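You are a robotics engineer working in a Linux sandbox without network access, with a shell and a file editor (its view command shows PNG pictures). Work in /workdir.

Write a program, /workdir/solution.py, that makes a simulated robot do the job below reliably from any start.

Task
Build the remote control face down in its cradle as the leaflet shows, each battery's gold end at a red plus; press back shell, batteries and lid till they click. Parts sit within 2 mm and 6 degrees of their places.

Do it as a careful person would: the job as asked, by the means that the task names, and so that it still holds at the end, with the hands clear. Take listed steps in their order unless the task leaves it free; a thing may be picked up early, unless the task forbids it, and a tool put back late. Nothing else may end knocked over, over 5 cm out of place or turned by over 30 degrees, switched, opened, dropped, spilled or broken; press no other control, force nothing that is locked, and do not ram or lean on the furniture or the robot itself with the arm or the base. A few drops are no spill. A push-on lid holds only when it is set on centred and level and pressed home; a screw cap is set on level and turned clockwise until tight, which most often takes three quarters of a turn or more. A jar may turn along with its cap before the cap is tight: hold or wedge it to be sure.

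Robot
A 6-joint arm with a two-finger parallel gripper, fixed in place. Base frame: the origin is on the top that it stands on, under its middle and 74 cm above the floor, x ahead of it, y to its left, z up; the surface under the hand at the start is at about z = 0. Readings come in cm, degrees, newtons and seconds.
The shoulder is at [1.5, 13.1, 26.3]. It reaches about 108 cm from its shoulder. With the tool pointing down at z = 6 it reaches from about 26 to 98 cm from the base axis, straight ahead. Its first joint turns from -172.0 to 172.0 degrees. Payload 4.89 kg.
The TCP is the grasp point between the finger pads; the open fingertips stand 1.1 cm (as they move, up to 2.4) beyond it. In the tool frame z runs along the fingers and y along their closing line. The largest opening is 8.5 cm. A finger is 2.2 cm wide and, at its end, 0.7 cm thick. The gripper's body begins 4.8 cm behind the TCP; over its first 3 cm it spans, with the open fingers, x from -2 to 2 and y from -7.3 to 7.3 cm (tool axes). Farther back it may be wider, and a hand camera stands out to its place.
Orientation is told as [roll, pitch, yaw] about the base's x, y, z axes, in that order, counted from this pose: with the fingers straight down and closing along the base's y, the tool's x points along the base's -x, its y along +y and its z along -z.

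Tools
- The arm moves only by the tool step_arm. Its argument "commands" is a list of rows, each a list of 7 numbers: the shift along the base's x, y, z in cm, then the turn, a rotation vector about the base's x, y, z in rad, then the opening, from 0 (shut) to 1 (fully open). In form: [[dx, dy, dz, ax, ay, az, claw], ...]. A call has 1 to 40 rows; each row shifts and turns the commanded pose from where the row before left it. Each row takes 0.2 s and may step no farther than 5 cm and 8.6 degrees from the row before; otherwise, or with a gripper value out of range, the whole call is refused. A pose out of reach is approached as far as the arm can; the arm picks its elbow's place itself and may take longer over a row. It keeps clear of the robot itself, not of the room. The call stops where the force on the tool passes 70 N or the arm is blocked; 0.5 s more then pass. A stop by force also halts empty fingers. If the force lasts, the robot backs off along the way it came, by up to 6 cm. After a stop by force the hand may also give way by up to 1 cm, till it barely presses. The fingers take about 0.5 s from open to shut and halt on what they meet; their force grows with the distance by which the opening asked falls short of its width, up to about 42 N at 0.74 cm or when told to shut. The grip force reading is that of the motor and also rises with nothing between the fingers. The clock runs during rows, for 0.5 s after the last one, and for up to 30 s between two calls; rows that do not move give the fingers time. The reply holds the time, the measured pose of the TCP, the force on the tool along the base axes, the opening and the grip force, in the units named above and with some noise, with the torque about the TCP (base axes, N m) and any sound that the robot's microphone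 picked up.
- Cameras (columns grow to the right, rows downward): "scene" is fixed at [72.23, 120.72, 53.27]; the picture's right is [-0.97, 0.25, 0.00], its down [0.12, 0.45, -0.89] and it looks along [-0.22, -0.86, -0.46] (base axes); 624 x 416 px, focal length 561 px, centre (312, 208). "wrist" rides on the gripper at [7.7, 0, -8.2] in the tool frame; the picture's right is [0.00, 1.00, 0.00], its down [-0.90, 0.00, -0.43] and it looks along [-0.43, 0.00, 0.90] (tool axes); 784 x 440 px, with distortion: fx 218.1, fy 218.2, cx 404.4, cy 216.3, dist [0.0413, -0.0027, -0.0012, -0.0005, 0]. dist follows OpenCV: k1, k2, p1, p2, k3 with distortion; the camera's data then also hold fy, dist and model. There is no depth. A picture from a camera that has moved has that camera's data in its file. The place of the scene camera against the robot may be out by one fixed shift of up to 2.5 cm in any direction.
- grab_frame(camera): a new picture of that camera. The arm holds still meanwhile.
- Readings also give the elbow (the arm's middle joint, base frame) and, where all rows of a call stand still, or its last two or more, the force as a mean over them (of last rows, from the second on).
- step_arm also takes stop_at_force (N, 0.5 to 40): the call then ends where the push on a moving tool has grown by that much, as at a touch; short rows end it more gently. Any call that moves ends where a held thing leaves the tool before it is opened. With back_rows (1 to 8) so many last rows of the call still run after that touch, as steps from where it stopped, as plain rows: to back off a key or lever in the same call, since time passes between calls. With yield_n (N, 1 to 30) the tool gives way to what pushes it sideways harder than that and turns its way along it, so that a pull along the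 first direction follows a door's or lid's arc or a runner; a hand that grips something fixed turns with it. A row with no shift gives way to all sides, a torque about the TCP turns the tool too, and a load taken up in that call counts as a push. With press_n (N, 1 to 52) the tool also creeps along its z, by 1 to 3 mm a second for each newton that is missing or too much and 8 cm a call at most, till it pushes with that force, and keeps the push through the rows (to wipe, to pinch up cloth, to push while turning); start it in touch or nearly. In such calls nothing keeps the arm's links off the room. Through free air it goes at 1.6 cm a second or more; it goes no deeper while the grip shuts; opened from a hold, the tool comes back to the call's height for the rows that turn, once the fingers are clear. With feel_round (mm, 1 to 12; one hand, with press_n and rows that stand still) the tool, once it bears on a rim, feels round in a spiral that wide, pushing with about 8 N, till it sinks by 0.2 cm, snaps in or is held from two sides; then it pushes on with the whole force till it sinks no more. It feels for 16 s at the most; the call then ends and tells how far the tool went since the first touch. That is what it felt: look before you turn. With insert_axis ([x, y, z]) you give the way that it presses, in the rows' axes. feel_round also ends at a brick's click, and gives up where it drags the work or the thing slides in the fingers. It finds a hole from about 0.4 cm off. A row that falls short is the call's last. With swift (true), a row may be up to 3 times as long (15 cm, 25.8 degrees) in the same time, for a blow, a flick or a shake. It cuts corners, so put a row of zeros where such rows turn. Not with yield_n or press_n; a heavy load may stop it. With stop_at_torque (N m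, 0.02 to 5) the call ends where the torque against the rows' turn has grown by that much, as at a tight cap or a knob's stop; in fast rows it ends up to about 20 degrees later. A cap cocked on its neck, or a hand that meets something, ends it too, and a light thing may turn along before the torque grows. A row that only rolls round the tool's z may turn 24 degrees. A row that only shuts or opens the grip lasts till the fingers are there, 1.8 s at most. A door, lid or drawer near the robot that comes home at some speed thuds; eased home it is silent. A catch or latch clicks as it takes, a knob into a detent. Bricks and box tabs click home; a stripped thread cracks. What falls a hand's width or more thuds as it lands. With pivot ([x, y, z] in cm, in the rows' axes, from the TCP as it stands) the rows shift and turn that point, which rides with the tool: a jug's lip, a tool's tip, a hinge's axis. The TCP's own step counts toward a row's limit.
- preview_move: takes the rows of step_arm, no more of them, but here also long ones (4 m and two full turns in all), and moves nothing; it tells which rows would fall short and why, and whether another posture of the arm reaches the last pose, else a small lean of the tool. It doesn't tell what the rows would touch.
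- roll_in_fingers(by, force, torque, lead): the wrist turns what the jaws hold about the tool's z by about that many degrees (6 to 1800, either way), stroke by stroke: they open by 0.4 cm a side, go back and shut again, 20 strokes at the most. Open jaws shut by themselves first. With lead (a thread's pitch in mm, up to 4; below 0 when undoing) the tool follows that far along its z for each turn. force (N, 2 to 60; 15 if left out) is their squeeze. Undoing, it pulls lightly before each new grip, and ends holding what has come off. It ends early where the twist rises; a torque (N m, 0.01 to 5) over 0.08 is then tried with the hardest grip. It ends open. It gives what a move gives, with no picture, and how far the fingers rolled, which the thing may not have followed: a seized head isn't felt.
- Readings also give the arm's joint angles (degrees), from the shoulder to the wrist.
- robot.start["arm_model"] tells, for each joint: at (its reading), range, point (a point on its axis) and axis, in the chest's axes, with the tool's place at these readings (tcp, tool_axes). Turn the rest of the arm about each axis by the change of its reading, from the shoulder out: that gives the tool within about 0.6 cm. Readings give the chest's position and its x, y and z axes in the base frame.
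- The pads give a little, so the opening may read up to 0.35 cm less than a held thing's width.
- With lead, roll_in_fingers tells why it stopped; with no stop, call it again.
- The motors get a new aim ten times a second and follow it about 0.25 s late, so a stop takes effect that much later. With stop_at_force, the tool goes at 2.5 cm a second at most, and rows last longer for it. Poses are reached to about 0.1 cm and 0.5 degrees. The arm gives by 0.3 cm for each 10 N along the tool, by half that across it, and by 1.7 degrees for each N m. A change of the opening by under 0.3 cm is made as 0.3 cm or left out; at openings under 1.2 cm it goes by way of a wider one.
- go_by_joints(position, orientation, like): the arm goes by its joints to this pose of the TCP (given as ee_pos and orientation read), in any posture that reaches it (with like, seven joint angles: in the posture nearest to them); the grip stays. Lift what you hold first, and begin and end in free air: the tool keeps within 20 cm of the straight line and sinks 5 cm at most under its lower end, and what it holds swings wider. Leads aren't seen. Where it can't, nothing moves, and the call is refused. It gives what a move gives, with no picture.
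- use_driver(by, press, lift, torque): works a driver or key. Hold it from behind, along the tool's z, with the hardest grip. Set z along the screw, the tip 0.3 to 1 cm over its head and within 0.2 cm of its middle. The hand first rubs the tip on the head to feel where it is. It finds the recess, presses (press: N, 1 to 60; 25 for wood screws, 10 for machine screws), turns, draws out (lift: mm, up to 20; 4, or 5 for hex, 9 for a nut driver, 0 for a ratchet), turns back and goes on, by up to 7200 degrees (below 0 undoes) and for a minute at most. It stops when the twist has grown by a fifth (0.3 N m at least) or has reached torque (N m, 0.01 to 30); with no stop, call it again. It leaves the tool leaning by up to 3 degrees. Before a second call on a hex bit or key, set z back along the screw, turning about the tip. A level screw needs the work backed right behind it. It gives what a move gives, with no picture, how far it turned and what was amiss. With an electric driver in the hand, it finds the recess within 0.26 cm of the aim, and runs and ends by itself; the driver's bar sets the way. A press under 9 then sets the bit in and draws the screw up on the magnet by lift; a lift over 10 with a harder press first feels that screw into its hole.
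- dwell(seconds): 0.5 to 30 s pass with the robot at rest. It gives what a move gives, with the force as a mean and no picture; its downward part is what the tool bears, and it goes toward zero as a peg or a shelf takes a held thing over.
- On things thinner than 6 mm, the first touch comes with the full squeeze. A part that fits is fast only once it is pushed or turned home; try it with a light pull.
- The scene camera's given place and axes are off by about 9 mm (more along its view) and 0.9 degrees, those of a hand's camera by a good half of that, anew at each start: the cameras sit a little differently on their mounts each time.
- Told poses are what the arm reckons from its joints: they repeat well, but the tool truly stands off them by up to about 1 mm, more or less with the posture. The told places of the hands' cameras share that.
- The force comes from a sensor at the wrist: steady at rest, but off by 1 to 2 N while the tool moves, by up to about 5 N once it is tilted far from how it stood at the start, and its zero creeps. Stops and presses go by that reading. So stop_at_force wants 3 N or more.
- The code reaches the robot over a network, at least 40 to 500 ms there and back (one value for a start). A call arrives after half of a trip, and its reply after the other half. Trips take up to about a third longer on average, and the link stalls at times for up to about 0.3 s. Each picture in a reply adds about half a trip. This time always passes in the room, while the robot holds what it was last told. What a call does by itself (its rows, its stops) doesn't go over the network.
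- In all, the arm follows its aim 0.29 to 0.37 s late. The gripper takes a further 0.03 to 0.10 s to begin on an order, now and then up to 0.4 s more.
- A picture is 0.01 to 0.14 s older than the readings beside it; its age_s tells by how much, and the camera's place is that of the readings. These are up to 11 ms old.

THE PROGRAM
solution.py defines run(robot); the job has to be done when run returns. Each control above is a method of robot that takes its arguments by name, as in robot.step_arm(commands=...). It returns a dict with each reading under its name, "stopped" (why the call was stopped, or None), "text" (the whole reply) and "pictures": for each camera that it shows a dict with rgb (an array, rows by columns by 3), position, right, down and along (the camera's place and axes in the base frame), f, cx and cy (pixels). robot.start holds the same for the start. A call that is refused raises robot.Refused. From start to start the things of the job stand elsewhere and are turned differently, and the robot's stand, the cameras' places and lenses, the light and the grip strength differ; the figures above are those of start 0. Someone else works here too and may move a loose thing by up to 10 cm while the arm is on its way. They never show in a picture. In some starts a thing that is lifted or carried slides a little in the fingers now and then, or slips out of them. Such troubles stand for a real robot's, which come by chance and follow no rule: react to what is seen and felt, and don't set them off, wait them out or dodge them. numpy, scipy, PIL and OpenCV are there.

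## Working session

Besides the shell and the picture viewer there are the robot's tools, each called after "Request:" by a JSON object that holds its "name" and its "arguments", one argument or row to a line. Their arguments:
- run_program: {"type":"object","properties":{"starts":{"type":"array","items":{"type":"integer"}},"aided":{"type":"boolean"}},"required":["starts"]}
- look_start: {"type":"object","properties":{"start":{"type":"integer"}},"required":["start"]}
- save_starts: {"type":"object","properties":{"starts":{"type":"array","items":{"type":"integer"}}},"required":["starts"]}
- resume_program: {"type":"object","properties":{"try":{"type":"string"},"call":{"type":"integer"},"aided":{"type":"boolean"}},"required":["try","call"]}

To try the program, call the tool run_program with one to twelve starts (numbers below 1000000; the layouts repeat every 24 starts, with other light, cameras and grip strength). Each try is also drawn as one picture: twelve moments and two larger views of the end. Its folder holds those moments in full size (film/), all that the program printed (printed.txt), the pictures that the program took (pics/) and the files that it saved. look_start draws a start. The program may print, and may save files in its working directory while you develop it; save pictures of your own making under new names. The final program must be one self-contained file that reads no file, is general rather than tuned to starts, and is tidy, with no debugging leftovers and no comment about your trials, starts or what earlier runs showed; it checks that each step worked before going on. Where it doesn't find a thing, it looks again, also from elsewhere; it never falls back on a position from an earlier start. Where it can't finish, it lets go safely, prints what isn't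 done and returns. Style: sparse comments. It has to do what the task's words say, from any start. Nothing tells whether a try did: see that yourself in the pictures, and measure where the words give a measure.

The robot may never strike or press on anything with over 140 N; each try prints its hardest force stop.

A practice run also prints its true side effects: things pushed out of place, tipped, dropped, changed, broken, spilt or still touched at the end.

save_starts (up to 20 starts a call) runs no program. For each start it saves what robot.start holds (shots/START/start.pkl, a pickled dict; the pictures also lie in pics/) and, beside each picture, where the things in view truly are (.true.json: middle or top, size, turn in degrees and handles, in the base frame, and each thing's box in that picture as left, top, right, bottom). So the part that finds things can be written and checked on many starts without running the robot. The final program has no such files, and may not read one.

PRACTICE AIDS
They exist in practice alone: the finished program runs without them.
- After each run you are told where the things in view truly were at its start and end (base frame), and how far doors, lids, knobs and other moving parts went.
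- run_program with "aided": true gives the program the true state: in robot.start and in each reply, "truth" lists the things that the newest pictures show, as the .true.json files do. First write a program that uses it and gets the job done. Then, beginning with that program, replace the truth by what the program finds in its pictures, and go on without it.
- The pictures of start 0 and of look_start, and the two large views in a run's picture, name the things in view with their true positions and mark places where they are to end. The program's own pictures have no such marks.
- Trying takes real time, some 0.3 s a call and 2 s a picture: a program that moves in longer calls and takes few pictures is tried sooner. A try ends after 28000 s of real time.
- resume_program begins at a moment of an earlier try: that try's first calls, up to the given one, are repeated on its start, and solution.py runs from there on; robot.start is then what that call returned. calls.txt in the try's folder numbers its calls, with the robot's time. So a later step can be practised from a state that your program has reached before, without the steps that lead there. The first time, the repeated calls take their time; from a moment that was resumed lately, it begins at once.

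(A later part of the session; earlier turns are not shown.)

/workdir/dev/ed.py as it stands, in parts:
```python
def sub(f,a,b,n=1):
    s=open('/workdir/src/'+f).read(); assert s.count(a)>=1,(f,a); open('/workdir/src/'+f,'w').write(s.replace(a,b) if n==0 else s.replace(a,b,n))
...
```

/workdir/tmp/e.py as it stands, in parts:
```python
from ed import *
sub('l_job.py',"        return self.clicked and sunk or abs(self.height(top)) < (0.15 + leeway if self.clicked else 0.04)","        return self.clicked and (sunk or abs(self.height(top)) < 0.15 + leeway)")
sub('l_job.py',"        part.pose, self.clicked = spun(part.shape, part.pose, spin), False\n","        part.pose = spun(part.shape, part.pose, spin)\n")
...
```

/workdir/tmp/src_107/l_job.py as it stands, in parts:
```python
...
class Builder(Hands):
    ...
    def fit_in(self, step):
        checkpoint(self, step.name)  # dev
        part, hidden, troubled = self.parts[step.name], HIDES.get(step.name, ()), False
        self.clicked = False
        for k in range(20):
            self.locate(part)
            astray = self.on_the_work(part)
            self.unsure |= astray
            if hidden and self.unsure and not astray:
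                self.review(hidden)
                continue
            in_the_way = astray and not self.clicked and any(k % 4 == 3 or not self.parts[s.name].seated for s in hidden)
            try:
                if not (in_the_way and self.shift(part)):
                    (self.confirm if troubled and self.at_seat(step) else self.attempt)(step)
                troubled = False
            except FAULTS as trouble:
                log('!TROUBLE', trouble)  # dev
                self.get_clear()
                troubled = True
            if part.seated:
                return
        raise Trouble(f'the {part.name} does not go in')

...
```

View /workdir/tmp/s.png

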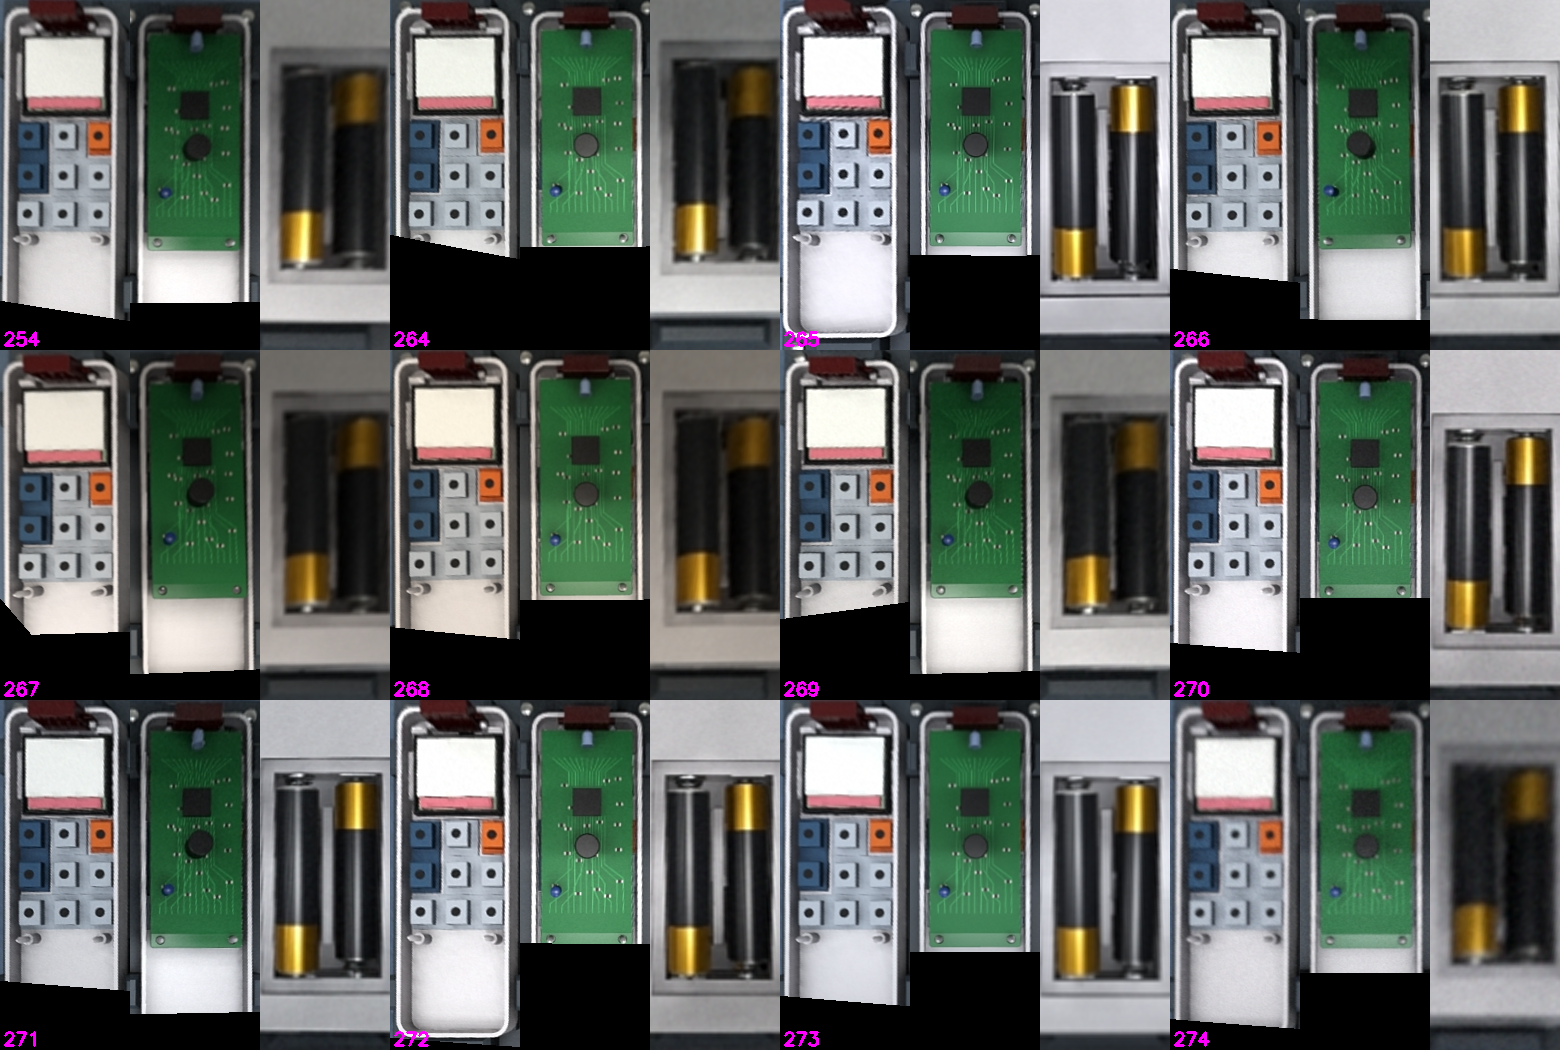

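```bash
cd /workdir; for f in $(grep -l '!FORCE' runs/*/log.txt | grep -v 106_); do echo "== $f $(grep -B200 -m1 '!FORCE' $f | grep checkpoint | tail -1 | cut -c15-40)"; grep -m1 -B2 -A3 '!FORCE' $f | cut -c1-110; done | tail -60; python3 - <<'E'
for S in (266,274,270):
    c=[l.split() for l in open(f'/workdir/runs/107_start{S}/calls.txt') if l[0].isdigit()]
    t=[float(x[1]) for x in c]
    print(S,' '.join(('g' if c[i][-1]=='grab_frame' else '%.1f'%(t[i]-t[i-1])) for i in range(len(c)-175,len(c))).replace(' g','g'))
E
```

```text
== runs/053_start81/log.txt infrared_window call 317
ground -.01
at grip [-.05 -.01 .00] stopped in row 11: the force on the tool changed by as much as was asked; the commande
!FORCE call 333 stopped in row 3: the force on the tool passed its limit at 70 N (the 
gripped .79 .79 31.00 [-.60 -.80 -.50]
inspect infrared window .74 (42.30 42.34 .03 y-135.1 t0.4)
  snap 26
== runs/069_start133/log.txt rocker call 181
shift 13.18 [(78.98 23.58 2.46 y132.0 t122.0) (47.96 35.74 2.56 y36.7 t150.0) (49.19 36.65 1.11 y-145.8 t60.1)
take rocker .41 (79.84 22.66 .95 y-42.7 t158.5) .15 10.64
!FORCE call 223 stopped in row 5: the arm was blocked (forearm on something outside); 
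!FORCE call 224 stopped in row 2: the arm was blocked (forearm on something outside); 
!FORCE call 225 stopped in row 2: the arm was blocked (forearm on something outside); 
!FORCE call 226 stopped in row 2: the arm was blocked (forearm on something outside); 
== runs/089_start180/log.txt first_battery call 573
  snap 12
touch .44
!FORCE call 740 stopped in row 4: the force on the tool passed its limit at 70 N (the 
heard snap
press 32 .02 [.70 -.10 2.70]
== runs/099_start220/log.txt power_key call 294 [-.50 .
ground -.26
at grip [.11 .02 .07] None
!FORCE call 610 stopped in row 1: the force on the tool passed its limit at 70 N (the 
gripped 1.57 1.52 .00 [.50 -2.90 1.40]
gripped .91 1.52 .70 [.40 -2.70 1.70]
gripped .51 1.52 .10 [-.30 -2.40 3.30]
== runs/102_start234/log.txt first_battery call 507 [.0
  snap 35
touch .44
!FORCE call 548 stopped in row 3: the force on the tool passed its limit at 70 N (the 
heard snap
press 20 .07 [-.90 -.40 1.10]
touch .06
266 1.9 1.7 1.5 6.9g 2.2 1.8 1.9 2.6 12.0 2.3 1.8 1.8 1.7 2.2g 1.8g 1.8g 3.3 1.9 2.7 2.0 1.8 2.0g 3.6g 2.6g 3.5g 4.9g 2.0g 1.6g 2.3 1.9 2.1 2.1 1.7 1.6 4.1g 2.1 1.9 2.4 1.6 1.5 1.7 2.3g 1.8g 1.9g 2.9 1.8 2.1 1.5 1.9 2.0 1.8 2.9 1.9 3.2g 2.6g 2.6g 4.8g 1.8g 1.6g 2.3 3.0 2.5 1.7 1.7 5.1 1.4 2.7 2.3 1.8 1.5 1.6 1.6 4.3g 2.3g 2.3g 5.8g 1.8g 1.9g 1.6g 2.4 2.2 1.9 1.6 1.4 4.3g 2.1 1.9 1.8 1.8 2.2 1.7 1.5 1.7 2.4g 1.9g 2.0g 2.9 1.8 2.2 2.0 1.8 7.1g 2.6g 2.8g 6.9g 1.8g 1.9g 1.6g 2.3 1.9 2.1 2.2 1.7 1.5 4.6g 2.3 1.8 1.9 1.4 1.9 1.7 1.7 2.2g 1.8g 1.9g 2.8 2.0 2.7 1.9 1.9 1.4 1.8
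274 1.6 1.9 1.4 1.3 1.2 1.4 2.1g 1.4g 1.4g 2.0g 1.4g 1.4g 3.0g 2.0g 2.0g 12.3g 1.4g 1.4g 1.1g 2.0 1.5 1.9 1.5 1.4 1.1 5.2g 1.6 1.5 2.1 12.9 2.2 1.5 1.4 1.3 2.0g 1.4g 1.4g 3.1 1.5 2.6 1.5 1.6 1.5g 3.2g 1.8g 1.8g 4.0g 1.4g 1.4g 1.1g 1.8 1.2 1.7 1.4 1.3 1.1 3.4g 1.6 2.0 1.5 1.2 1.3 2.4g 1.4g 1.3g 2.5 1.6 2.0 1.2 1.6 4.5g 2.4g 2.2g 5.9g 1.2g 1.8 2.0 1.5 1.4 1.1 3.0g 1.6 1.5 1.6 1.5 2.0 1.4 1.1 1.3 2.2g 1.4g 1.4g 2.5 1.6 2.0 1.5 1.6 3.5g 2.2g 2.2g 5.7g 1.4g 1.4g 1.1g 1.9 1.9 1.7 1.4 1.1 4.0g 1.6 1.5 1.6 1.5 1.2 1.3 2.2g 1.4g 1.4g 2.5 1.5 2.5 1.5 1.5 1.2 1.5
270 2.1g 1.4g 1.3g 2.1g 1.3g 2.9g 1.9g 2.9g 13.6g 1.1g 1.9 1.1 1.8 1.5 1.5 1.3 1.0 5.1g 1.6 1.1 1.4 2.1 1.3 1.5 1.2 1.3 1.9g 1.4g 1.3g 2.7 1.5 2.2 1.5 1.5 1.4 1.5g 3.9g 2.2g 2.1g 4.2g 1.3g 1.2g 1.7 1.5 1.7 1.6 1.3 1.1 4.5g 1.6 1.5 1.4 1.9 1.3 1.2 1.3 2.3g 1.3g 1.3g 2.4 1.5 2.0 1.5 1.5 3.3g 2.2g 2.2g 6.3g 1.3g 1.3g 1.1g 1.8 2.0 1.4 1.5 1.7 1.3 1.0 3.7g 1.6 1.5 1.4 1.1 1.8 1.5 1.1 1.3 2.0g 1.3g 1.3g 2.3 1.5 1.9 1.5 1.5 6.7g 2.1g 2.1g 6.8g 1.4g 1.3g 1.2g 1.9 1.9 1.5 1.2 1.1 3.9g 1.5 1.5 1.5 1.4 1.5 1.5 1.5 1.5 1.2 1.3 2.1g 1.3g 1.3g 2.5 1.5 2.5 1.5 1.5 1.1 1.4
```

```bash
cd /workdir; PYTHONPATH=dev python3 - <<'E'
from ed import *
sub('l_job.py',"                log('!TROUBLE', trouble)  # dev\n","                log('!TROUBLE', trouble)  # dev\n                print(f'Trying again: {trouble}.')\n")
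E
dev/R; cat dev/S dev/A | head -40
```

```text
#!/usr/bin/env python3
"""S [run number] : anomalies of each start of a batch"""
import sys,glob,re,os
runs=sorted(glob.glob('/workdir/runs/*')); n=sys.argv[1] if len(sys.argv)>1 else os.path.basename(runs[-1])[:3]
for r in sorted(glob.glob(f'/workdir/runs/{n}_*'),key=lambda r:int(r.split('start')[-1])):
    S=int(r.split('start')[-1]); out=[]; step=''; last=None; said=None
    try: L=open(r+'/log.txt').read().split('\n')
    except OSError: print(S,'no log'); continue
    for l in L:
        if l.startswith('== check'): step=l.split()[2]
        note=None
        if l.startswith('!'): note=l[1:100].replace('TROUBLE the ','T:').replace(step.replace('_',' '),'')
        elif l.startswith('shift'): note='shift'+(' NONE' if 'inf' in l else '')
        elif l.startswith('stock') and step: note='resurvey'
        elif l.startswith('heard') and 'snap' not in l: note=l
        elif l=='END': note='END'
        if note:
            if said!=step: out.append('['+step+']'); said=step
            out.append(note+';')
    print(f'{S}(L{S%24})',' '.join(out)[:int(os.environ.get('W',700))])
#!/usr/bin/env python3
"""A [run] : parts that the AUDIT line shows out of place"""
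import sys,glob,os,re
runs=sorted(glob.glob('/workdir/runs/*')); n=sys.argv[1] if len(sys.argv)>1 else os.path.basename(runs[-1])[:3]
Z=dict(frame=2.0,display=2.1,rocker=1.8,key=1.8,mat=1.8,window=2.4,board=2.7,shell=3.0,lid=3.9,bat=3.1)
for r in sorted(glob.glob(f'/workdir/runs/{n}_*')):
    L=[l for l in open(r+'/log.txt') if l.startswith('AUDIT')]
    if not L: print(r[-9:],'no audit'); continue
    bad=[]; items=L[-1][6:].strip().split(' | ')
    for it in items:
        w=it.split(); x,y,z,a=float(w[1]),float(w[2]),float(w[3][1:]),float(w[4][1:]); t=float(w[5][1:]) if len(w)>5 else 0
        if w[0]=='bat': ok=abs(abs(x)-.7)<.15 and abs(y)<.25
        else: ok=max(abs(x),abs(y))<.15 and (abs(a)<3 or w[0] in('frame','rocker','key') and abs(a)>177)
        if not ok or abs(z-Z[w[0]])>.05 or t>1: bad.append(it)
    if bad or len(items)!=11: print(r.split('start')[-1],len(items),bad)
```

Request:
{"name": "run_program", "arguments": {
  "starts": [275,276,277,278,279,280,281,282,283,284,285,286],
  "aided": true
}}

```text
start 275: the program ran to its end; ended at 1050 s after 659 calls; force stops 0; side effects: none; picture: runs/108_start275/film.png
truly, at the start (base frame, cm): front shell middle [75.4, 54.0, 2.2], turned -56.0 degrees; display frame middle [76.4, 32.7, 1.7], turned -135.0 degrees; display middle [70.8, 37.7, 1.7], turned -130.0 degrees; key mat middle [41.9, 17.1, 1.2], turned -136.0 degrees; temperature rocker middle [62.8, 43.5, 0.4], turned 136.0 degrees; power key middle [84.8, 44.7, 0.4], turned 14.0 degrees; infrared window middle [47.8, -5.6, 0.6], turned -3.0 degrees; circuit board middle [48.7, 10.1, 2.1], turned -138.0 degrees; back shell middle [69.3, 55.6, 0.8], turned -101.0 degrees; black battery middle [44.1, 28.0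, 0.5], turned -168.0 degrees; black battery middle [22.8, 17.1, 0.5], turned 149.0 degrees; battery lid middle [43.4, 1.0, 1.7], turned -136.0 degrees; parts board middle [42.9, 8.6, 0.8], turned -136.0 degrees; remote control leaflet middle [74.0, -0.8, 13.3], turned -128.0 degrees; clogged filter middle [29.3, -1.7, 0.8], turned -45.0 degrees; parts board middle [68.8, 32.5, 0.8], turned -132.0 degrees
truly, at the end (base frame, cm): front shell middle [55.8, 23.4, 2.2], turned -135.0 degrees; back shell middle [55.8, 23.4, 3.0], turned -135.0 degrees; battery lid middle [52.6, 26.6, 3.7], turned -134.0 degrees; parts board middle [68.8, 32.5, 0.8], turned -132.0 degrees; parts board middle [42.9, 8.6, 0.8], turned -136.0 degrees; remote control leaflet middle [74.0, -0.8, 13.3], turned -128.0 degrees; clogged filter middle [29.3, -1.7, 0.8], turned -45.0 degrees
The remote control is built.

start 276: the program ran to its end; ended at 1298 s after 781 calls; force stops 0; side effects: none; picture: runs/108_start276/film.png
truly, at the start (base frame, cm): front shell middle [40.4, 28.7, 0.6], turned 97.0 degrees; display frame middle [75.2, 28.0, 1.7], turned -138.0 degrees; display middle [69.9, 33.3, 1.7], turned -133.0 degrees; key mat middle [45.5, 16.5, 1.2], turned -20.0 degrees; temperature rocker middle [87.9, 30.4, 0.4], turned -176.0 degrees; power key middle [52.8, 12.1, 0.4], turned 34.0 degrees; infrared window middle [41.4, 23.7, 0.6], turned 87.0 degrees; circuit board middle [49.7, 6.0, 2.1], turned -137.0 degrees; back shell middle [72.7, 52.1, 0.8], turned 101.0 degrees; black battery middle [34.0, 4.6, 1.3], turned -31.0 degrees; black battery middle [30.9, -1.9, 0.5], turned -171.0 degrees; battery lid middle [44.5, -3.2, 1.7], turned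 -135.0 degrees; parts board middle [43.9, 4.5, 0.8], turned -135.0 degrees
truly, at the end (base frame, cm): front shell middle [55.8, 16.4, 2.2], turned -135.0 degrees; back shell middle [55.8, 16.4, 3.0], turned -135.0 degrees; battery lid middle [52.7, 19.5, 3.7], turned -135.0 degrees; parts board middle [43.9, 4.5, 0.8], turned -135.0 degrees; parts board middle [67.7, 28.2, 0.8], turned -135.0 degrees; remote control leaflet middle [79.4, 0.2, 13.3], turned -121.0 degrees; clogged filter middle [29.3, -8.8, 0.8], turned -45.0 degrees
Trying again: the circuit board has turned in the fingers.
Trying again: the first battery has slipped out.
Trying again: the second battery has slipped out.
The remote control is built.

start 277: the program ran to its end; ended at 1170 s after 683 calls; force stops 0; side effects: none; picture: runs/108_start277/film.png
truly, at the start (base frame, cm): front shell middle [60.0, 25.2, 2.1], turned 39.0 degrees; display frame middle [75.2, 25.5, 1.7], turned -140.0 degrees; display middle [70.1, 30.9, 1.7], turned -135.0 degrees; key mat middle [38.9, 25.4, 0.4], turned 171.0 degrees; temperature rocker middle [79.8, 22.6, 0.7], turned 135.0 degrees; power key middle [61.8, 41.3, 0.4], turned 31.0 degrees; infrared window middle [42.4, 0.0, 1.4], turned -79.0 degrees; circuit board middle [55.3, 2.8, 2.1], turned -135.0 degrees; back shell middle [75.9, 46.0, 0.8], turned 10.0 degrees; black battery middle [34.1, 15.8, 0.5], turned 141.0 degrees; black battery middle [44.7, -15.3, 0.5], turned -75.0 degrees; battery lid middle [50.4, -6.5, 1.7], turned -133.0 degrees
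truly, at the end (base frame, cm): front shell middle [55.8, 16.3, 2.2], turned -135.0 degrees; back shell middle [55.8, 16.3, 3.0], turned -135.0 degrees; battery lid middle [52.7, 19.5, 3.7], turned -135.0 degrees; parts board middle [67.7, 25.9, 0.8], turned -137.0 degrees; parts board middle [49.6, 1.1, 0.8], turned -133.0 degrees; remote control leaflet middle [73.1, -7.5, 13.3], turned -134.0 degrees; clogged filter middle [29.3, -8.8, 0.8], turned -45.0 degrees
Trying again: there is no room to grip the rocker this way.
Trying again: the key mat has slipped out.
The remote control is built.

start 278: the program ran to its end; ended at 980 s after 614 calls; force stops 0; side effects: none; picture: runs/108_start278/film.png
truly, at the start (base frame, cm): front shell middle [61.3, 25.6, 2.1], turned -29.0 degrees; display frame middle [78.8, 31.5, 1.7], turned -138.0 degrees; display middle [73.5, 36.8, 1.7], turned -133.0 degrees; key mat middle [36.4, 17.9, 0.9], turned -159.0 degrees; temperature rocker middle [48.7, 31.7, 0.4], turned 33.0 degrees; power key middle [64.3, 53.6, 0.4], turned 83.0 degrees; infrared window middle [28.8, 16.9, 0.6], turned -3.0 degrees; circuit board middle [50.5, 10.9, 2.1], turned -141.0 degrees; back shell middle [85.3, 44.0, 0.8], turned -135.0 degrees; black battery middle [46.3, 9.8, 1.3], turned -178.0 degrees; black battery middle [46.4, -10.1, 0.5], turned 49.0 degrees; battery lid middle [44.7, 2.1, 1.7], turned -139.0 degrees; parts board middle [44.7, 9.7, 0.8], turned -139.0 degrees; clogged filter middle [32.8, -5.2, 0.8], turned -45.0 degrees; parts board middle [71.2, 31.7, 0.8], turned -135.0 degrees
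truly, at the end (base frame, cm): front shell middle [59.4, 19.9, 2.2], turned -135.0 degrees; back shell middle [59.4, 19.9, 3.0], turned -135.0 degrees; battery lid middle [56.2, 23.0, 3.7], turned -135.0 degrees; parts board middle [71.2, 31.7, 0.8], turned -135.0 degrees; parts board middle [44.6, 9.7, 0.8], turned -139.0 degrees; remote control leaflet middle [79.7, 0.1, 13.3], turned -145.0 degrees; clogged filter middle [32.8, -5.2, 0.8], turned -45.0 degrees
The remote control is built.

start 279: the program ran to its end; ended at 1027 s after 598 calls; force stops 0; side effects: none; picture: runs/108_start279/film.png
truly, at the start (base frame, cm): front shell middle [74.0, 46.8, 1.4], turned -103.0 degrees; display frame middle [82.6, 34.7, 1.7], turned -137.0 degrees; display middle [77.2, 39.9, 1.7], turned -132.0 degrees; key mat middle [43.1, 35.6, 0.4], turned -32.0 degrees; temperature rocker middle [68.1, 30.3, 1.2], turned 145.0 degrees; power key middle [52.5, 33.7, 0.4], turned -9.0 degrees; infrared window middle [44.0, -0.5, 0.6], turned -84.0 degrees; circuit board middle [57.2, 11.2, 2.1], turned -141.0 degrees; back shell middle [77.0, 60.8, 0.8], turned 3.0 degrees; black battery middle [46.2, 9.8, 1.3], turned -145.0 degrees; black battery middle [32.6, 10.1, 0.5], turned 0.0 degrees; battery lid middle [51.4, 2.4, 1.7], turned -139.0 degrees; parts board middle [51.4, 10.1, 0.8], turned -139.0 degrees; parts board middle [75.0, 34.7, 0.8], turned -134.0 degrees; remote control leaflet middle [85.3, 3.8, 13.3], turned -127.0 degrees; clogged filter middle [36.3, -1.7, 0.8], turned -45.0 degrees
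truly, at the end (base frame, cm): front shell middle [62.9, 23.4, 2.2], turned -135.0 degrees; back shell middle [62.9, 23.4, 3.0], turned -135.0 degrees; battery lid middle [59.7, 26.6, 3.7], turned -135.0 degrees; parts board middle [75.0, 34.8, 0.8], turned -134.0 degrees; parts board middle [51.4, 10.1, 0.8], turned -139.0 degrees; remote control leaflet middle [85.3, 3.8, 13.3], turned -127.0 degrees; clogged filter middle [36.3, -1.7, 0.8], turned -45.0 degrees
Trying again: the key mat has moved.
The remote control is built.

start 280: the program ran to its end; ended at 946 s after 595 calls; force stops 0; side effects: none; picture: runs/108_start280/film.png
truly, at the start (base frame, cm): front shell middle [43.2, 14.5, 1.4], turned 135.0 degrees; display frame middle [82.9, 33.6, 1.7], turned -134.0 degrees; display middle [77.3, 38.6, 1.7], turned -129.0 degrees; key mat middle [38.6, 21.2, 0.4], turned 100.0 degrees; temperature rocker middle [93.5, 34.9, 0.4], turned 71.0 degrees; power key middle [71.6, 57.4, 0.4], turned -157.0 degrees; infrared window middle [45.4, -3.4, 0.6], turned -24.0 degrees; circuit board middle [57.5, 13.1, 2.1], turned -140.0 degrees; back shell middle [87.7, 51.2, 0.8], turned -67.0 degrees; black battery middle [48.7, 9.3, 1.3], turned -11.0 degrees; black battery middle [31.1, 25.4, 0.5], turned -160.0 degrees; battery lid middle [51.9, 4.2, 1.7], turned -138.0 degrees; parts board middle [51.7, 11.8, 0.8], turned -138.0 degrees; clogged filter middle [36.3, -1.7, 0.8], turned -45.0 degrees; parts board middle [75.4, 33.4, 0.8], turned -131.0 degrees; remote control leaflet middle [87.9, 6.9, 13.3], turned -136.0 degrees
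truly, at the end (base frame, cm): front shell middle [62.9, 23.4, 2.2], turned -135.0 degrees; back shell middle [62.9, 23.4, 3.0], turned -135.0 degrees; battery lid middle [59.7, 26.6, 3.7], turned -135.0 degrees; parts board middle [51.7, 11.8, 0.8], turned -138.0 degrees; parts board middle [75.4, 33.4, 0.8], turned -131.0 degrees; remote control leaflet middle [87.9, 6.9, 13.3], turned -136.0 degrees; clogged filter middle [36.3, -1.7, 0.8], turned -45.0 degrees
The remote control is built.

start 281: the program ran to its end; ended at 1051 s after 636 calls; force stops 0; side effects: none; picture: runs/108_start281/film.png
truly, at the start (base frame, cm): front shell middle [80.9, 57.8, 0.6], turned 114.0 degrees; display frame middle [78.9, 38.3, 1.7], turned -134.0 degrees; display middle [73.3, 43.3, 1.7], turned -129.0 degrees; key mat middle [43.0, 36.3, 0.4], turned 17.0 degrees; temperature rocker middle [57.0, 46.0, 0.4], turned 68.0 degrees; power key middle [72.9, 34.3, 1.2], turned 137.0 degrees; infrared window middle [69.4, 21.1, 0.6], turned 98.0 degrees; circuit board middle [51.5, 13.3, 2.1], turned -128.0 degrees; back shell middle [85.8, 47.3, 0.8], turned -119.0 degrees; black battery middle [41.8, 26.5, 0.5], turned 157.0 degrees; black battery middle [34.4, 33.1, 0.5], turned -101.0 degrees; battery lid middle [47.7, 3.5, 1.7], turned -126.0 degrees; filter cassette leaflet middle [37.7, -34.8, 13.3], turned -135.0 degrees; clogged filter middle [32.8, 1.8, 0.8], turned -45.0 degrees; parts board middle [46.0, 10.9, 0.8], turned -126.0 degrees; remote control leaflet middle [75.2, 7.6, 13.3], turned -135.0 degrees
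truly, at the end (base frame, cm): front shell middle [59.4, 26.9, 2.2], turned -135.0 degrees; back shell middle [59.4, 26.9, 3.0], turned -135.0 degrees; battery lid middle [56.2, 30.1, 3.7], turned -135.0 degrees; parts board middle [71.4, 38.1, 0.8], turned -131.0 degrees; parts board middle [46.0, 10.9, 0.8], turned -126.0 degrees; remote control leaflet middle [75.2, 7.6, 13.3], turned -135.0 degrees; clogged filter middle [32.8, 1.8, 0.8], turned -45.0 degrees
Trying again: the fingers do not get round the power key.
Trying again: the fingers do not get round the power key.
The remote control is built.

start 282: the program ran to its end; ended at 1030 s after 616 calls; force stops 0; side effects: none; picture: runs/108_start282/film.png
truly, at the start (base frame, cm): front shell middle [56.4, 29.9, 1.6], turned 84.0 degrees; display frame middle [71.7, 24.5, 1.7], turned -138.0 degrees; display middle [66.4, 29.8, 1.7], turned -133.0 degrees; key mat middle [40.4, 25.2, 0.4], turned -17.0 degrees; temperature rocker middle [59.2, 39.6, 0.4], turned -6.0 degrees; power key middle [72.0, 44.6, 0.4], turned -175.0 degrees; infrared window middle [27.1, 19.2, 0.4], turned -103.0 degrees; circuit board middle [38.0, 9.4, 2.1], turned -122.0 degrees; back shell middle [84.1, 37.3, 0.8], turned -79.0 degrees; black battery middle [38.1, 3.1, 1.3], turned -96.0 degrees; black battery middle [38.1, -14.5, 0.5], turned -176.0 degrees; battery lid middle [35.4, -0.8, 1.7], turned -120.0 degrees; remote control leaflet middle [68.5, -11.9, 13.3], turned -142.0 degrees; clogged filter middle [25.7, -12.3, 0.8], turned -45.0 degrees; filter cassette leaflet middle [30.6, -49.0, 13.3], turned -135.0 degrees; black thumb nut middle [15.8, -20.1, 5.0], turned -135.0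 degrees
truly, at the end (base frame, cm): front shell middle [52.3, 12.8, 2.2], turned -135.0 degrees; back shell middle [52.3, 12.8, 3.0], turned -135.0 degrees; battery lid middle [49.2, 16.0, 3.7], turned -135.0 degrees; parts board middle [64.1, 24.7, 0.8], turned -135.0 degrees; parts board middle [32.8, 6.4, 0.8], turned -120.0 degrees; remote control leaflet middle [68.5, -11.9, 13.3], turned -142.0 degrees; clogged filter middle [25.7, -12.3, 0.8], turned -45.0 degrees
The remote control is built.

start 283: the program ran to its end; ended at 1142 s after 638 calls; force stops 0; side effects: none; picture: runs/108_start283/film.png
truly, at the start (base frame, cm): front shell middle [73.1, 42.6, 0.6], turned 128.0 degrees; display frame middle [70.6, 25.3, 1.7], turned -136.0 degrees; display middle [65.1, 30.5, 1.7], turned -131.0 degrees; key mat middle [42.9, 34.5, 0.4], turned 141.0 degrees; temperature rocker middle [49.3, 24.4, 0.7], turned -136.0 degrees; power key middle [60.7, 24.6, 1.2], turned 125.0 degrees; infrared window middle [38.4, 20.2, 0.6], turned -101.0 degrees; circuit board middle [46.1, 2.4, 2.1], turned -137.0 degrees; back shell middle [83.2, 27.9, 0.8], turned -139.0 degrees; black battery middle [30.5, -7.4, 0.5], turned -138.0 degrees; black battery middle [27.3, 15.0, 0.5], turned -173.0 degrees; battery lid middle [40.9, -6.7, 1.7], turned -135.0 degrees; parts board middle [40.4, 0.9, 0.8], turned -135.0 degrees; remote control leaflet middle [64.7, -14.7, 13.3], turned -126.0 degrees; parts board middle [63.0, 25.3, 0.8], turned -133.0 degrees; clogged filter middle [25.7, -12.3, 0.8], turned -45.0 degrees
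truly, at the end (base frame, cm): front shell middle [52.3, 12.8, 2.2], turned -135.0 degrees; back shell middle [52.3, 12.8, 3.0], turned -135.0 degrees; battery lid middle [49.2, 16.0, 3.7], turned -135.0 degrees; parts board middle [63.0, 25.3, 0.8], turned -133.0 degrees; parts board middle [40.4, 0.9, 0.8], turned -135.0 degrees; remote control leaflet middle [64.7, -14.7, 13.3], turned -126.0 degrees; clogged filter middle [25.7, -12.3, 0.8], turned -45.0 degrees
The remote control is built.

start 284: the program ran to its end; ended at 1006 s after 603 calls; force stops 0; side effects: none; picture: runs/108_start284/film.png
truly, at the start (base frame, cm): front shell middle [85.1, 51.4, 1.8], turned 141.0 degrees; display frame middle [72.4, 36.9, 1.7], turned -137.0 degrees; display middle [67.0, 42.0, 1.7], turned -132.0 degrees; key mat middle [25.4, 20.6, 0.4], turned -146.0 degrees; temperature rocker middle [31.8, 28.5, 0.4], turned -42.0 degrees; power key middle [45.7, 42.9, 0.4], turned -43.0 degrees; infrared window middle [49.5, 7.1, 0.6], turned 86.0 degrees; circuit board middle [46.1, 16.6, 2.1], turned -137.0 degrees; back shell middle [81.9, 45.7, 0.8], turned -144.0 degrees; black battery middle [34.0, 27.4, 0.5], turned 134.0 degrees; black battery middle [29.7, 11.5, 1.1], turned 171.0 degrees; battery lid middle [40.9, 7.4, 1.7], turned -135.0 degrees
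truly, at the end (base frame, cm): front shell middle [52.3, 26.9, 2.2], turned -135.0 degrees; back shell middle [52.3, 26.9, 3.0], turned -135.0 degrees; battery lid middle [49.1, 30.1, 3.7], turned -135.0 degrees; parts board middle [64.9, 36.9, 0.8], turned -134.0 degrees; parts board middle [40.4, 15.1, 0.8], turned -135.0 degrees; remote control leaflet middle [65.2, 5.0, 13.3], turned -135.0 degrees; clogged filter middle [25.7, 1.8, 0.8], turned -45.0 degrees
The remote control is built.

start 285: the program ran to its end; ended at 1267 s after 626 calls; force stops 0; side effects: none; picture: runs/108_start285/film.png
truly, at the start (base frame, cm): front shell middle [99.2, -13.5, 1.5], turned 113.0 degrees; display frame middle [78.0, -33.4, 1.7], turned 177.0 degrees; display middle [78.0, -25.9, 1.7], turned -178.0 degrees; key mat middle [67.9, -9.7, 0.4], turned -149.0 degrees; temperature rocker middle [88.7, -43.6, 0.4], turned 139.0 degrees; power key middle [61.3, -39.7, 0.4], turned 20.0 degrees; infrared window middle [25.0, -20.8, 0.6], turned 124.0 degrees; circuit board middle [44.8, -25.3, 2.1], turned 179.0 degrees; back shell middle [89.5, -13.5, 0.8], turned 2.0 degrees; black battery middle [35.3, -17.5, 1.3], turned -120.0 degrees; black battery middle [28.9, -25.7, 1.0], turned 107.0 degrees; battery lid middle [34.7, -28.2, 1.7], turned -179.0 degrees
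truly, at the end (base frame, cm): front shell middle [56.0, -27.9, 2.2], turned 180.0 degrees; back shell middle [56.0, -27.9, 3.0], turned 180.0 degrees; battery lid middle [56.0, -23.4, 3.7], turned 180.0 degrees; parts board middle [39.6, -22.3, 0.8], turned -179.0 degrees; parts board middle [72.8, -27.9, 0.8], turned 180.0 degrees; remote control leaflet middle [46.3, -53.2, 13.3], turned -178.0 degrees; clogged filter middle [19.5, -26.9, 0.8], turned -90.0 degrees
The remote control is built.

start 286: the program ran to its end; ended at 2230 s after 1150 calls; force stops 1, the hardest at 70 N; side effects: none; picture: runs/108_start286/film.png
truly, at the start (base frame, cm): front shell middle [88.6, 45.2, 2.2], turned 41.0 degrees; display frame middle [79.1, 26.6, 1.7], turned -132.0 degrees; display middle [73.2, 31.3, 1.7], turned -127.0 degrees; key mat middle [45.9, 33.5, 0.4], turned -3.0 degrees; temperature rocker middle [61.6, 53.4, 0.4], turned 71.0 degrees; power key middle [61.1, 6.6, 0.4], turned -46.0 degrees; infrared window middle [41.8, -7.1, 1.4], turned -67.0 degrees; circuit board middle [52.7, 2.0, 2.1], turned -137.0 degrees; back shell middle [90.9, 37.9, 0.8], turned -1.0 degrees; black battery middle [44.3, -0.9, 1.5], turned -135.0 degrees; black battery middle [25.9, 13.2, 0.5], turned 61.0 degrees; battery lid middle [47.6, -7.2, 1.7], turned -135.0 degrees; parts board middle [71.5, 26.0, 0.8], turned -129.0 degrees; parts board middle [47.0, 0.4, 0.8], turned -135.0 degrees
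truly, at the end (base frame, cm): front shell middle [55.8, 16.3, 2.2], turned -135.0 degrees; back shell middle [55.8, 16.3, 3.0], turned -135.0 degrees; black battery middle [52.2, 18.9, 3.1], turned -135.0 degrees; battery lid middle [52.8, -6.0, 0.9], turned 53.0 degrees; parts board middle [46.7, 1.1, 0.8], turned -135.0 degrees; remote control leaflet middle [75.6, -1.9, 13.3], turned -134.0 degrees; clogged filter middle [29.3, -8.8, 0.8], turned -45.0 degrees; black thumb nut middle [19.4, -16.6, 5.0], turned -135.0 degrees; parts board middle [71.5, 26.0, 0.8], turned -129.0 degrees
Trying again: the battery lid has slipped out.
Trying again: the battery lid is not held.
Trying again: the battery lid is not held.
Trying again: the battery lid is not held.
Trying again: the battery lid has slipped out.
Trying again: the battery lid is not held.
Trying again: the battery lid is not held.
Trying again: the battery lid is not held.
Trying again: the battery lid has slipped out.
Trying again: the battery lid has slipped out.
Trying again: the battery lid is not held.
Trying again: the battery lid is not held.
Trying again: the battery lid is not held.
Trying again: the battery lid is not held.
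Trying again: the battery lid is not held.
Trying again: the battery lid is not held.
Trying again: the battery lid is not held.
Trying again: the battery lid is not held.
Trying again: the battery lid is not held.
Trying again: the battery lid is not held.
Stopped: the battery lid does not go in. Not built in: battery lid.
```

```bash
cd /workdir; dev/A; awk '/checkpoint battery_lid/,0' runs/108_start286/log.txt | cut -c1-150 | head -90
```

```text
286 11 ['lid 17.7 18.1 z0.9 y-176 t180']
== checkpoint battery_lid call 573 [.05 -.01 -.01]
inspect battery lid .86 (47.54 -7.13 1.61 y-134.6 t1.8)
  snap 39
take battery lid .87 (47.55 -7.09 1.62 y-134.7 t0.0) .01 .10
at grip [.02 .00 -.02] None
gripped 3.08 3.08 16.60 [.60 .10 .60]
lost (48.25 -3.28 3.45 y-134.4 t0.0)
!TROUBLE the battery lid has slipped out
inspect battery lid .89 (49.36 -4.68 .87 y92.9 t179.2)
  snap 40
inspect battery lid .87 (49.34 -4.67 .90 y54.3 t179.4)
  snap 41
shift 17.66 [(48.17 -5.54 2.93 y37.0 t135.0) (48.99 40.47 2.44 y39.6 t120.0) (47.19 38.99 1.55 y-140.7 t75.0)]
take battery lid .45 (49.33 -4.66 .90 y18.6 t180.0) .00 .03
ground .10
at grip [-.01 .00 .01] None
gripped 5.20 5.42 .00 [-1.20 -1.60 4.70]
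gripped 4.80 5.42 .70 [-1.80 -2.00 6.70]
gripped 4.24 5.42 2.10 [-3.80 -2.20 11.50]
gripped 3.88 5.42 1.60 [-4.20 -2.20 11.80]
!TROUBLE the battery lid is not held
inspect battery lid .89 (49.63 -4.84 .87 y23.3 t177.3)
  snap 42
inspect battery lid .87 (49.62 -4.83 .89 y10.0 t179.0)
  snap 43
shift 17.29 [(51.14 -3.62 2.92 y-140.0 t135.0) (49.05 40.59 2.99 y39.6 t120.0) (47.19 38.99 1.63 y-138.3 t75.0)]
take battery lid .88 (49.62 -4.84 .90 y-66.5 t180.0) .01 .02
ground .06
at grip [-.08 .06 .05] None
gripped 4.76 5.43 .00 [1.90 1.60 5.80]
gripped 4.76 5.43 .20 [1.60 1.50 5.80]
gripped 4.36 5.43 2.40 [1.40 1.90 7.60]
gripped 4.04 5.43 2.00 [.80 3.40 9.40]
!TROUBLE the battery lid is not held
inspect battery lid .89 (49.69 -4.90 .91 y103.3 t179.0)
  snap 44
inspect battery lid .88 (49.67 -4.90 .92 y-18.5 t179.7)
  snap 45
shift 17.73 [(48.27 -5.95 2.73 y-143.0 t122.0) (45.40 37.52 2.86 y39.6 t135.0) (47.07 38.89 1.56 y39.2 t77.0)]
take battery lid .97 (49.67 -4.89 .92 y63.7 t180.0) .01 .02
ground .04
at grip [.13 -.02 .21] None
gripped 5.24 5.42 1.00 [-2.40 -3.30 4.70]
gripped 4.80 5.42 .50 [-2.80 -3.10 7.10]
gripped 4.44 5.42 1.10 [-3.10 -3.00 9.50]
gripped 4.08 5.42 .70 [-2.70 -3.20 9.40]
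!TROUBLE the battery lid is not held
inspect battery lid .89 (49.92 -5.00 .87 y-170.6 t178.4)
  snap 46
inspect battery lid .87 (49.90 -4.99 .90 y-163.9 t179.2)
  snap 47
drag inf None
shift 17.86 [(51.29 -3.94 2.72 y37.0 t122.0) (45.40 37.52 2.86 y39.6 t135.0) (47.07 38.89 1.56 y-140.7 t77.0)]
take battery lid .88 (49.89 -5.00 .90 y121.8 t180.0) .00 .05
ground .07
at grip [.11 .00 .13] None
gripped 5.16 5.42 1.40 [1.10 1.00 3.50]
gripped 4.72 5.42 2.50 [.50 1.80 7.80]
gripped 4.32 5.42 1.80 [1.70 2.70 6.60]
gripped 3.96 5.42 2.50 [1.90 1.00 9.00]
lost (49.80 -5.07 1.04 y-150.0 t179.6)
!TROUBLE the battery lid has slipped out
inspect battery lid .89 (49.89 -5.19 .90 y135.0 t179.2)
  snap 48
inspect battery lid .88 (49.87 -5.19 .90 y42.1 t179.9)
  snap 49
shift 17.59 [(48.71 -6.07 2.93 y37.0 t135.0) (48.98 40.47 2.43 y39.6 t120.0) (47.19 38.99 1.54 y-140.5 t75.0)]
take battery lid .51 (49.87 -5.18 .90 y164.5 t180.0) .00 .00
ground .04
at grip [-.14 -.03 .12] None
!FORCE call 728 stopped in row 1: the force on the tool passed its limit at 70 N (the 
gripped 4.92 5.42 .00 [-1.80 -2.30 4.50]
gripped 4.84 5.42 .40 [-1.70 -2.20 4.30]
gripped 4.44 5.42 .90 [-2.20 -2.10 7.40]
gripped 4.04 5.42 1.80 [-1.00 -2.00 8.60]
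!TROUBLE the battery lid is not held
inspect battery lid .88 (50.40 -5.34 .89 y167.3 t178.9)
  snap 50
inspect battery lid .88 (50.39 -5.33 .89 y30.9 t179.4)
  snap 51
shift 17.66 [(49.40 -6.15 2.71 y-140.0 t122.0) (45.49 37.58 2.43 y39.6 t135.0) (47.07 38.89 1.59 y-139.5 t77.0)]
take battery lid .96 (50.39 -5.33 .90 y31.9 t180.0) .01 .03
ground .08
at grip [.13 .08 .16] None
gripped 5.24 5.42 .60 [-1.30 -2.90 4.00]
gripped 4.72 5.42 .30 [-2.00 -1.50 8.80]
gripped 4.36 5.42 2.00 [-3.70 -2.40 9.90]
gripped 3.96 5.42 1.90 [-2.30 -2.60 10.10]
!TROUBLE the battery lid is not held
inspect battery lid .89 (50.66 -5.53 .88 y150.5 t179.1)
```

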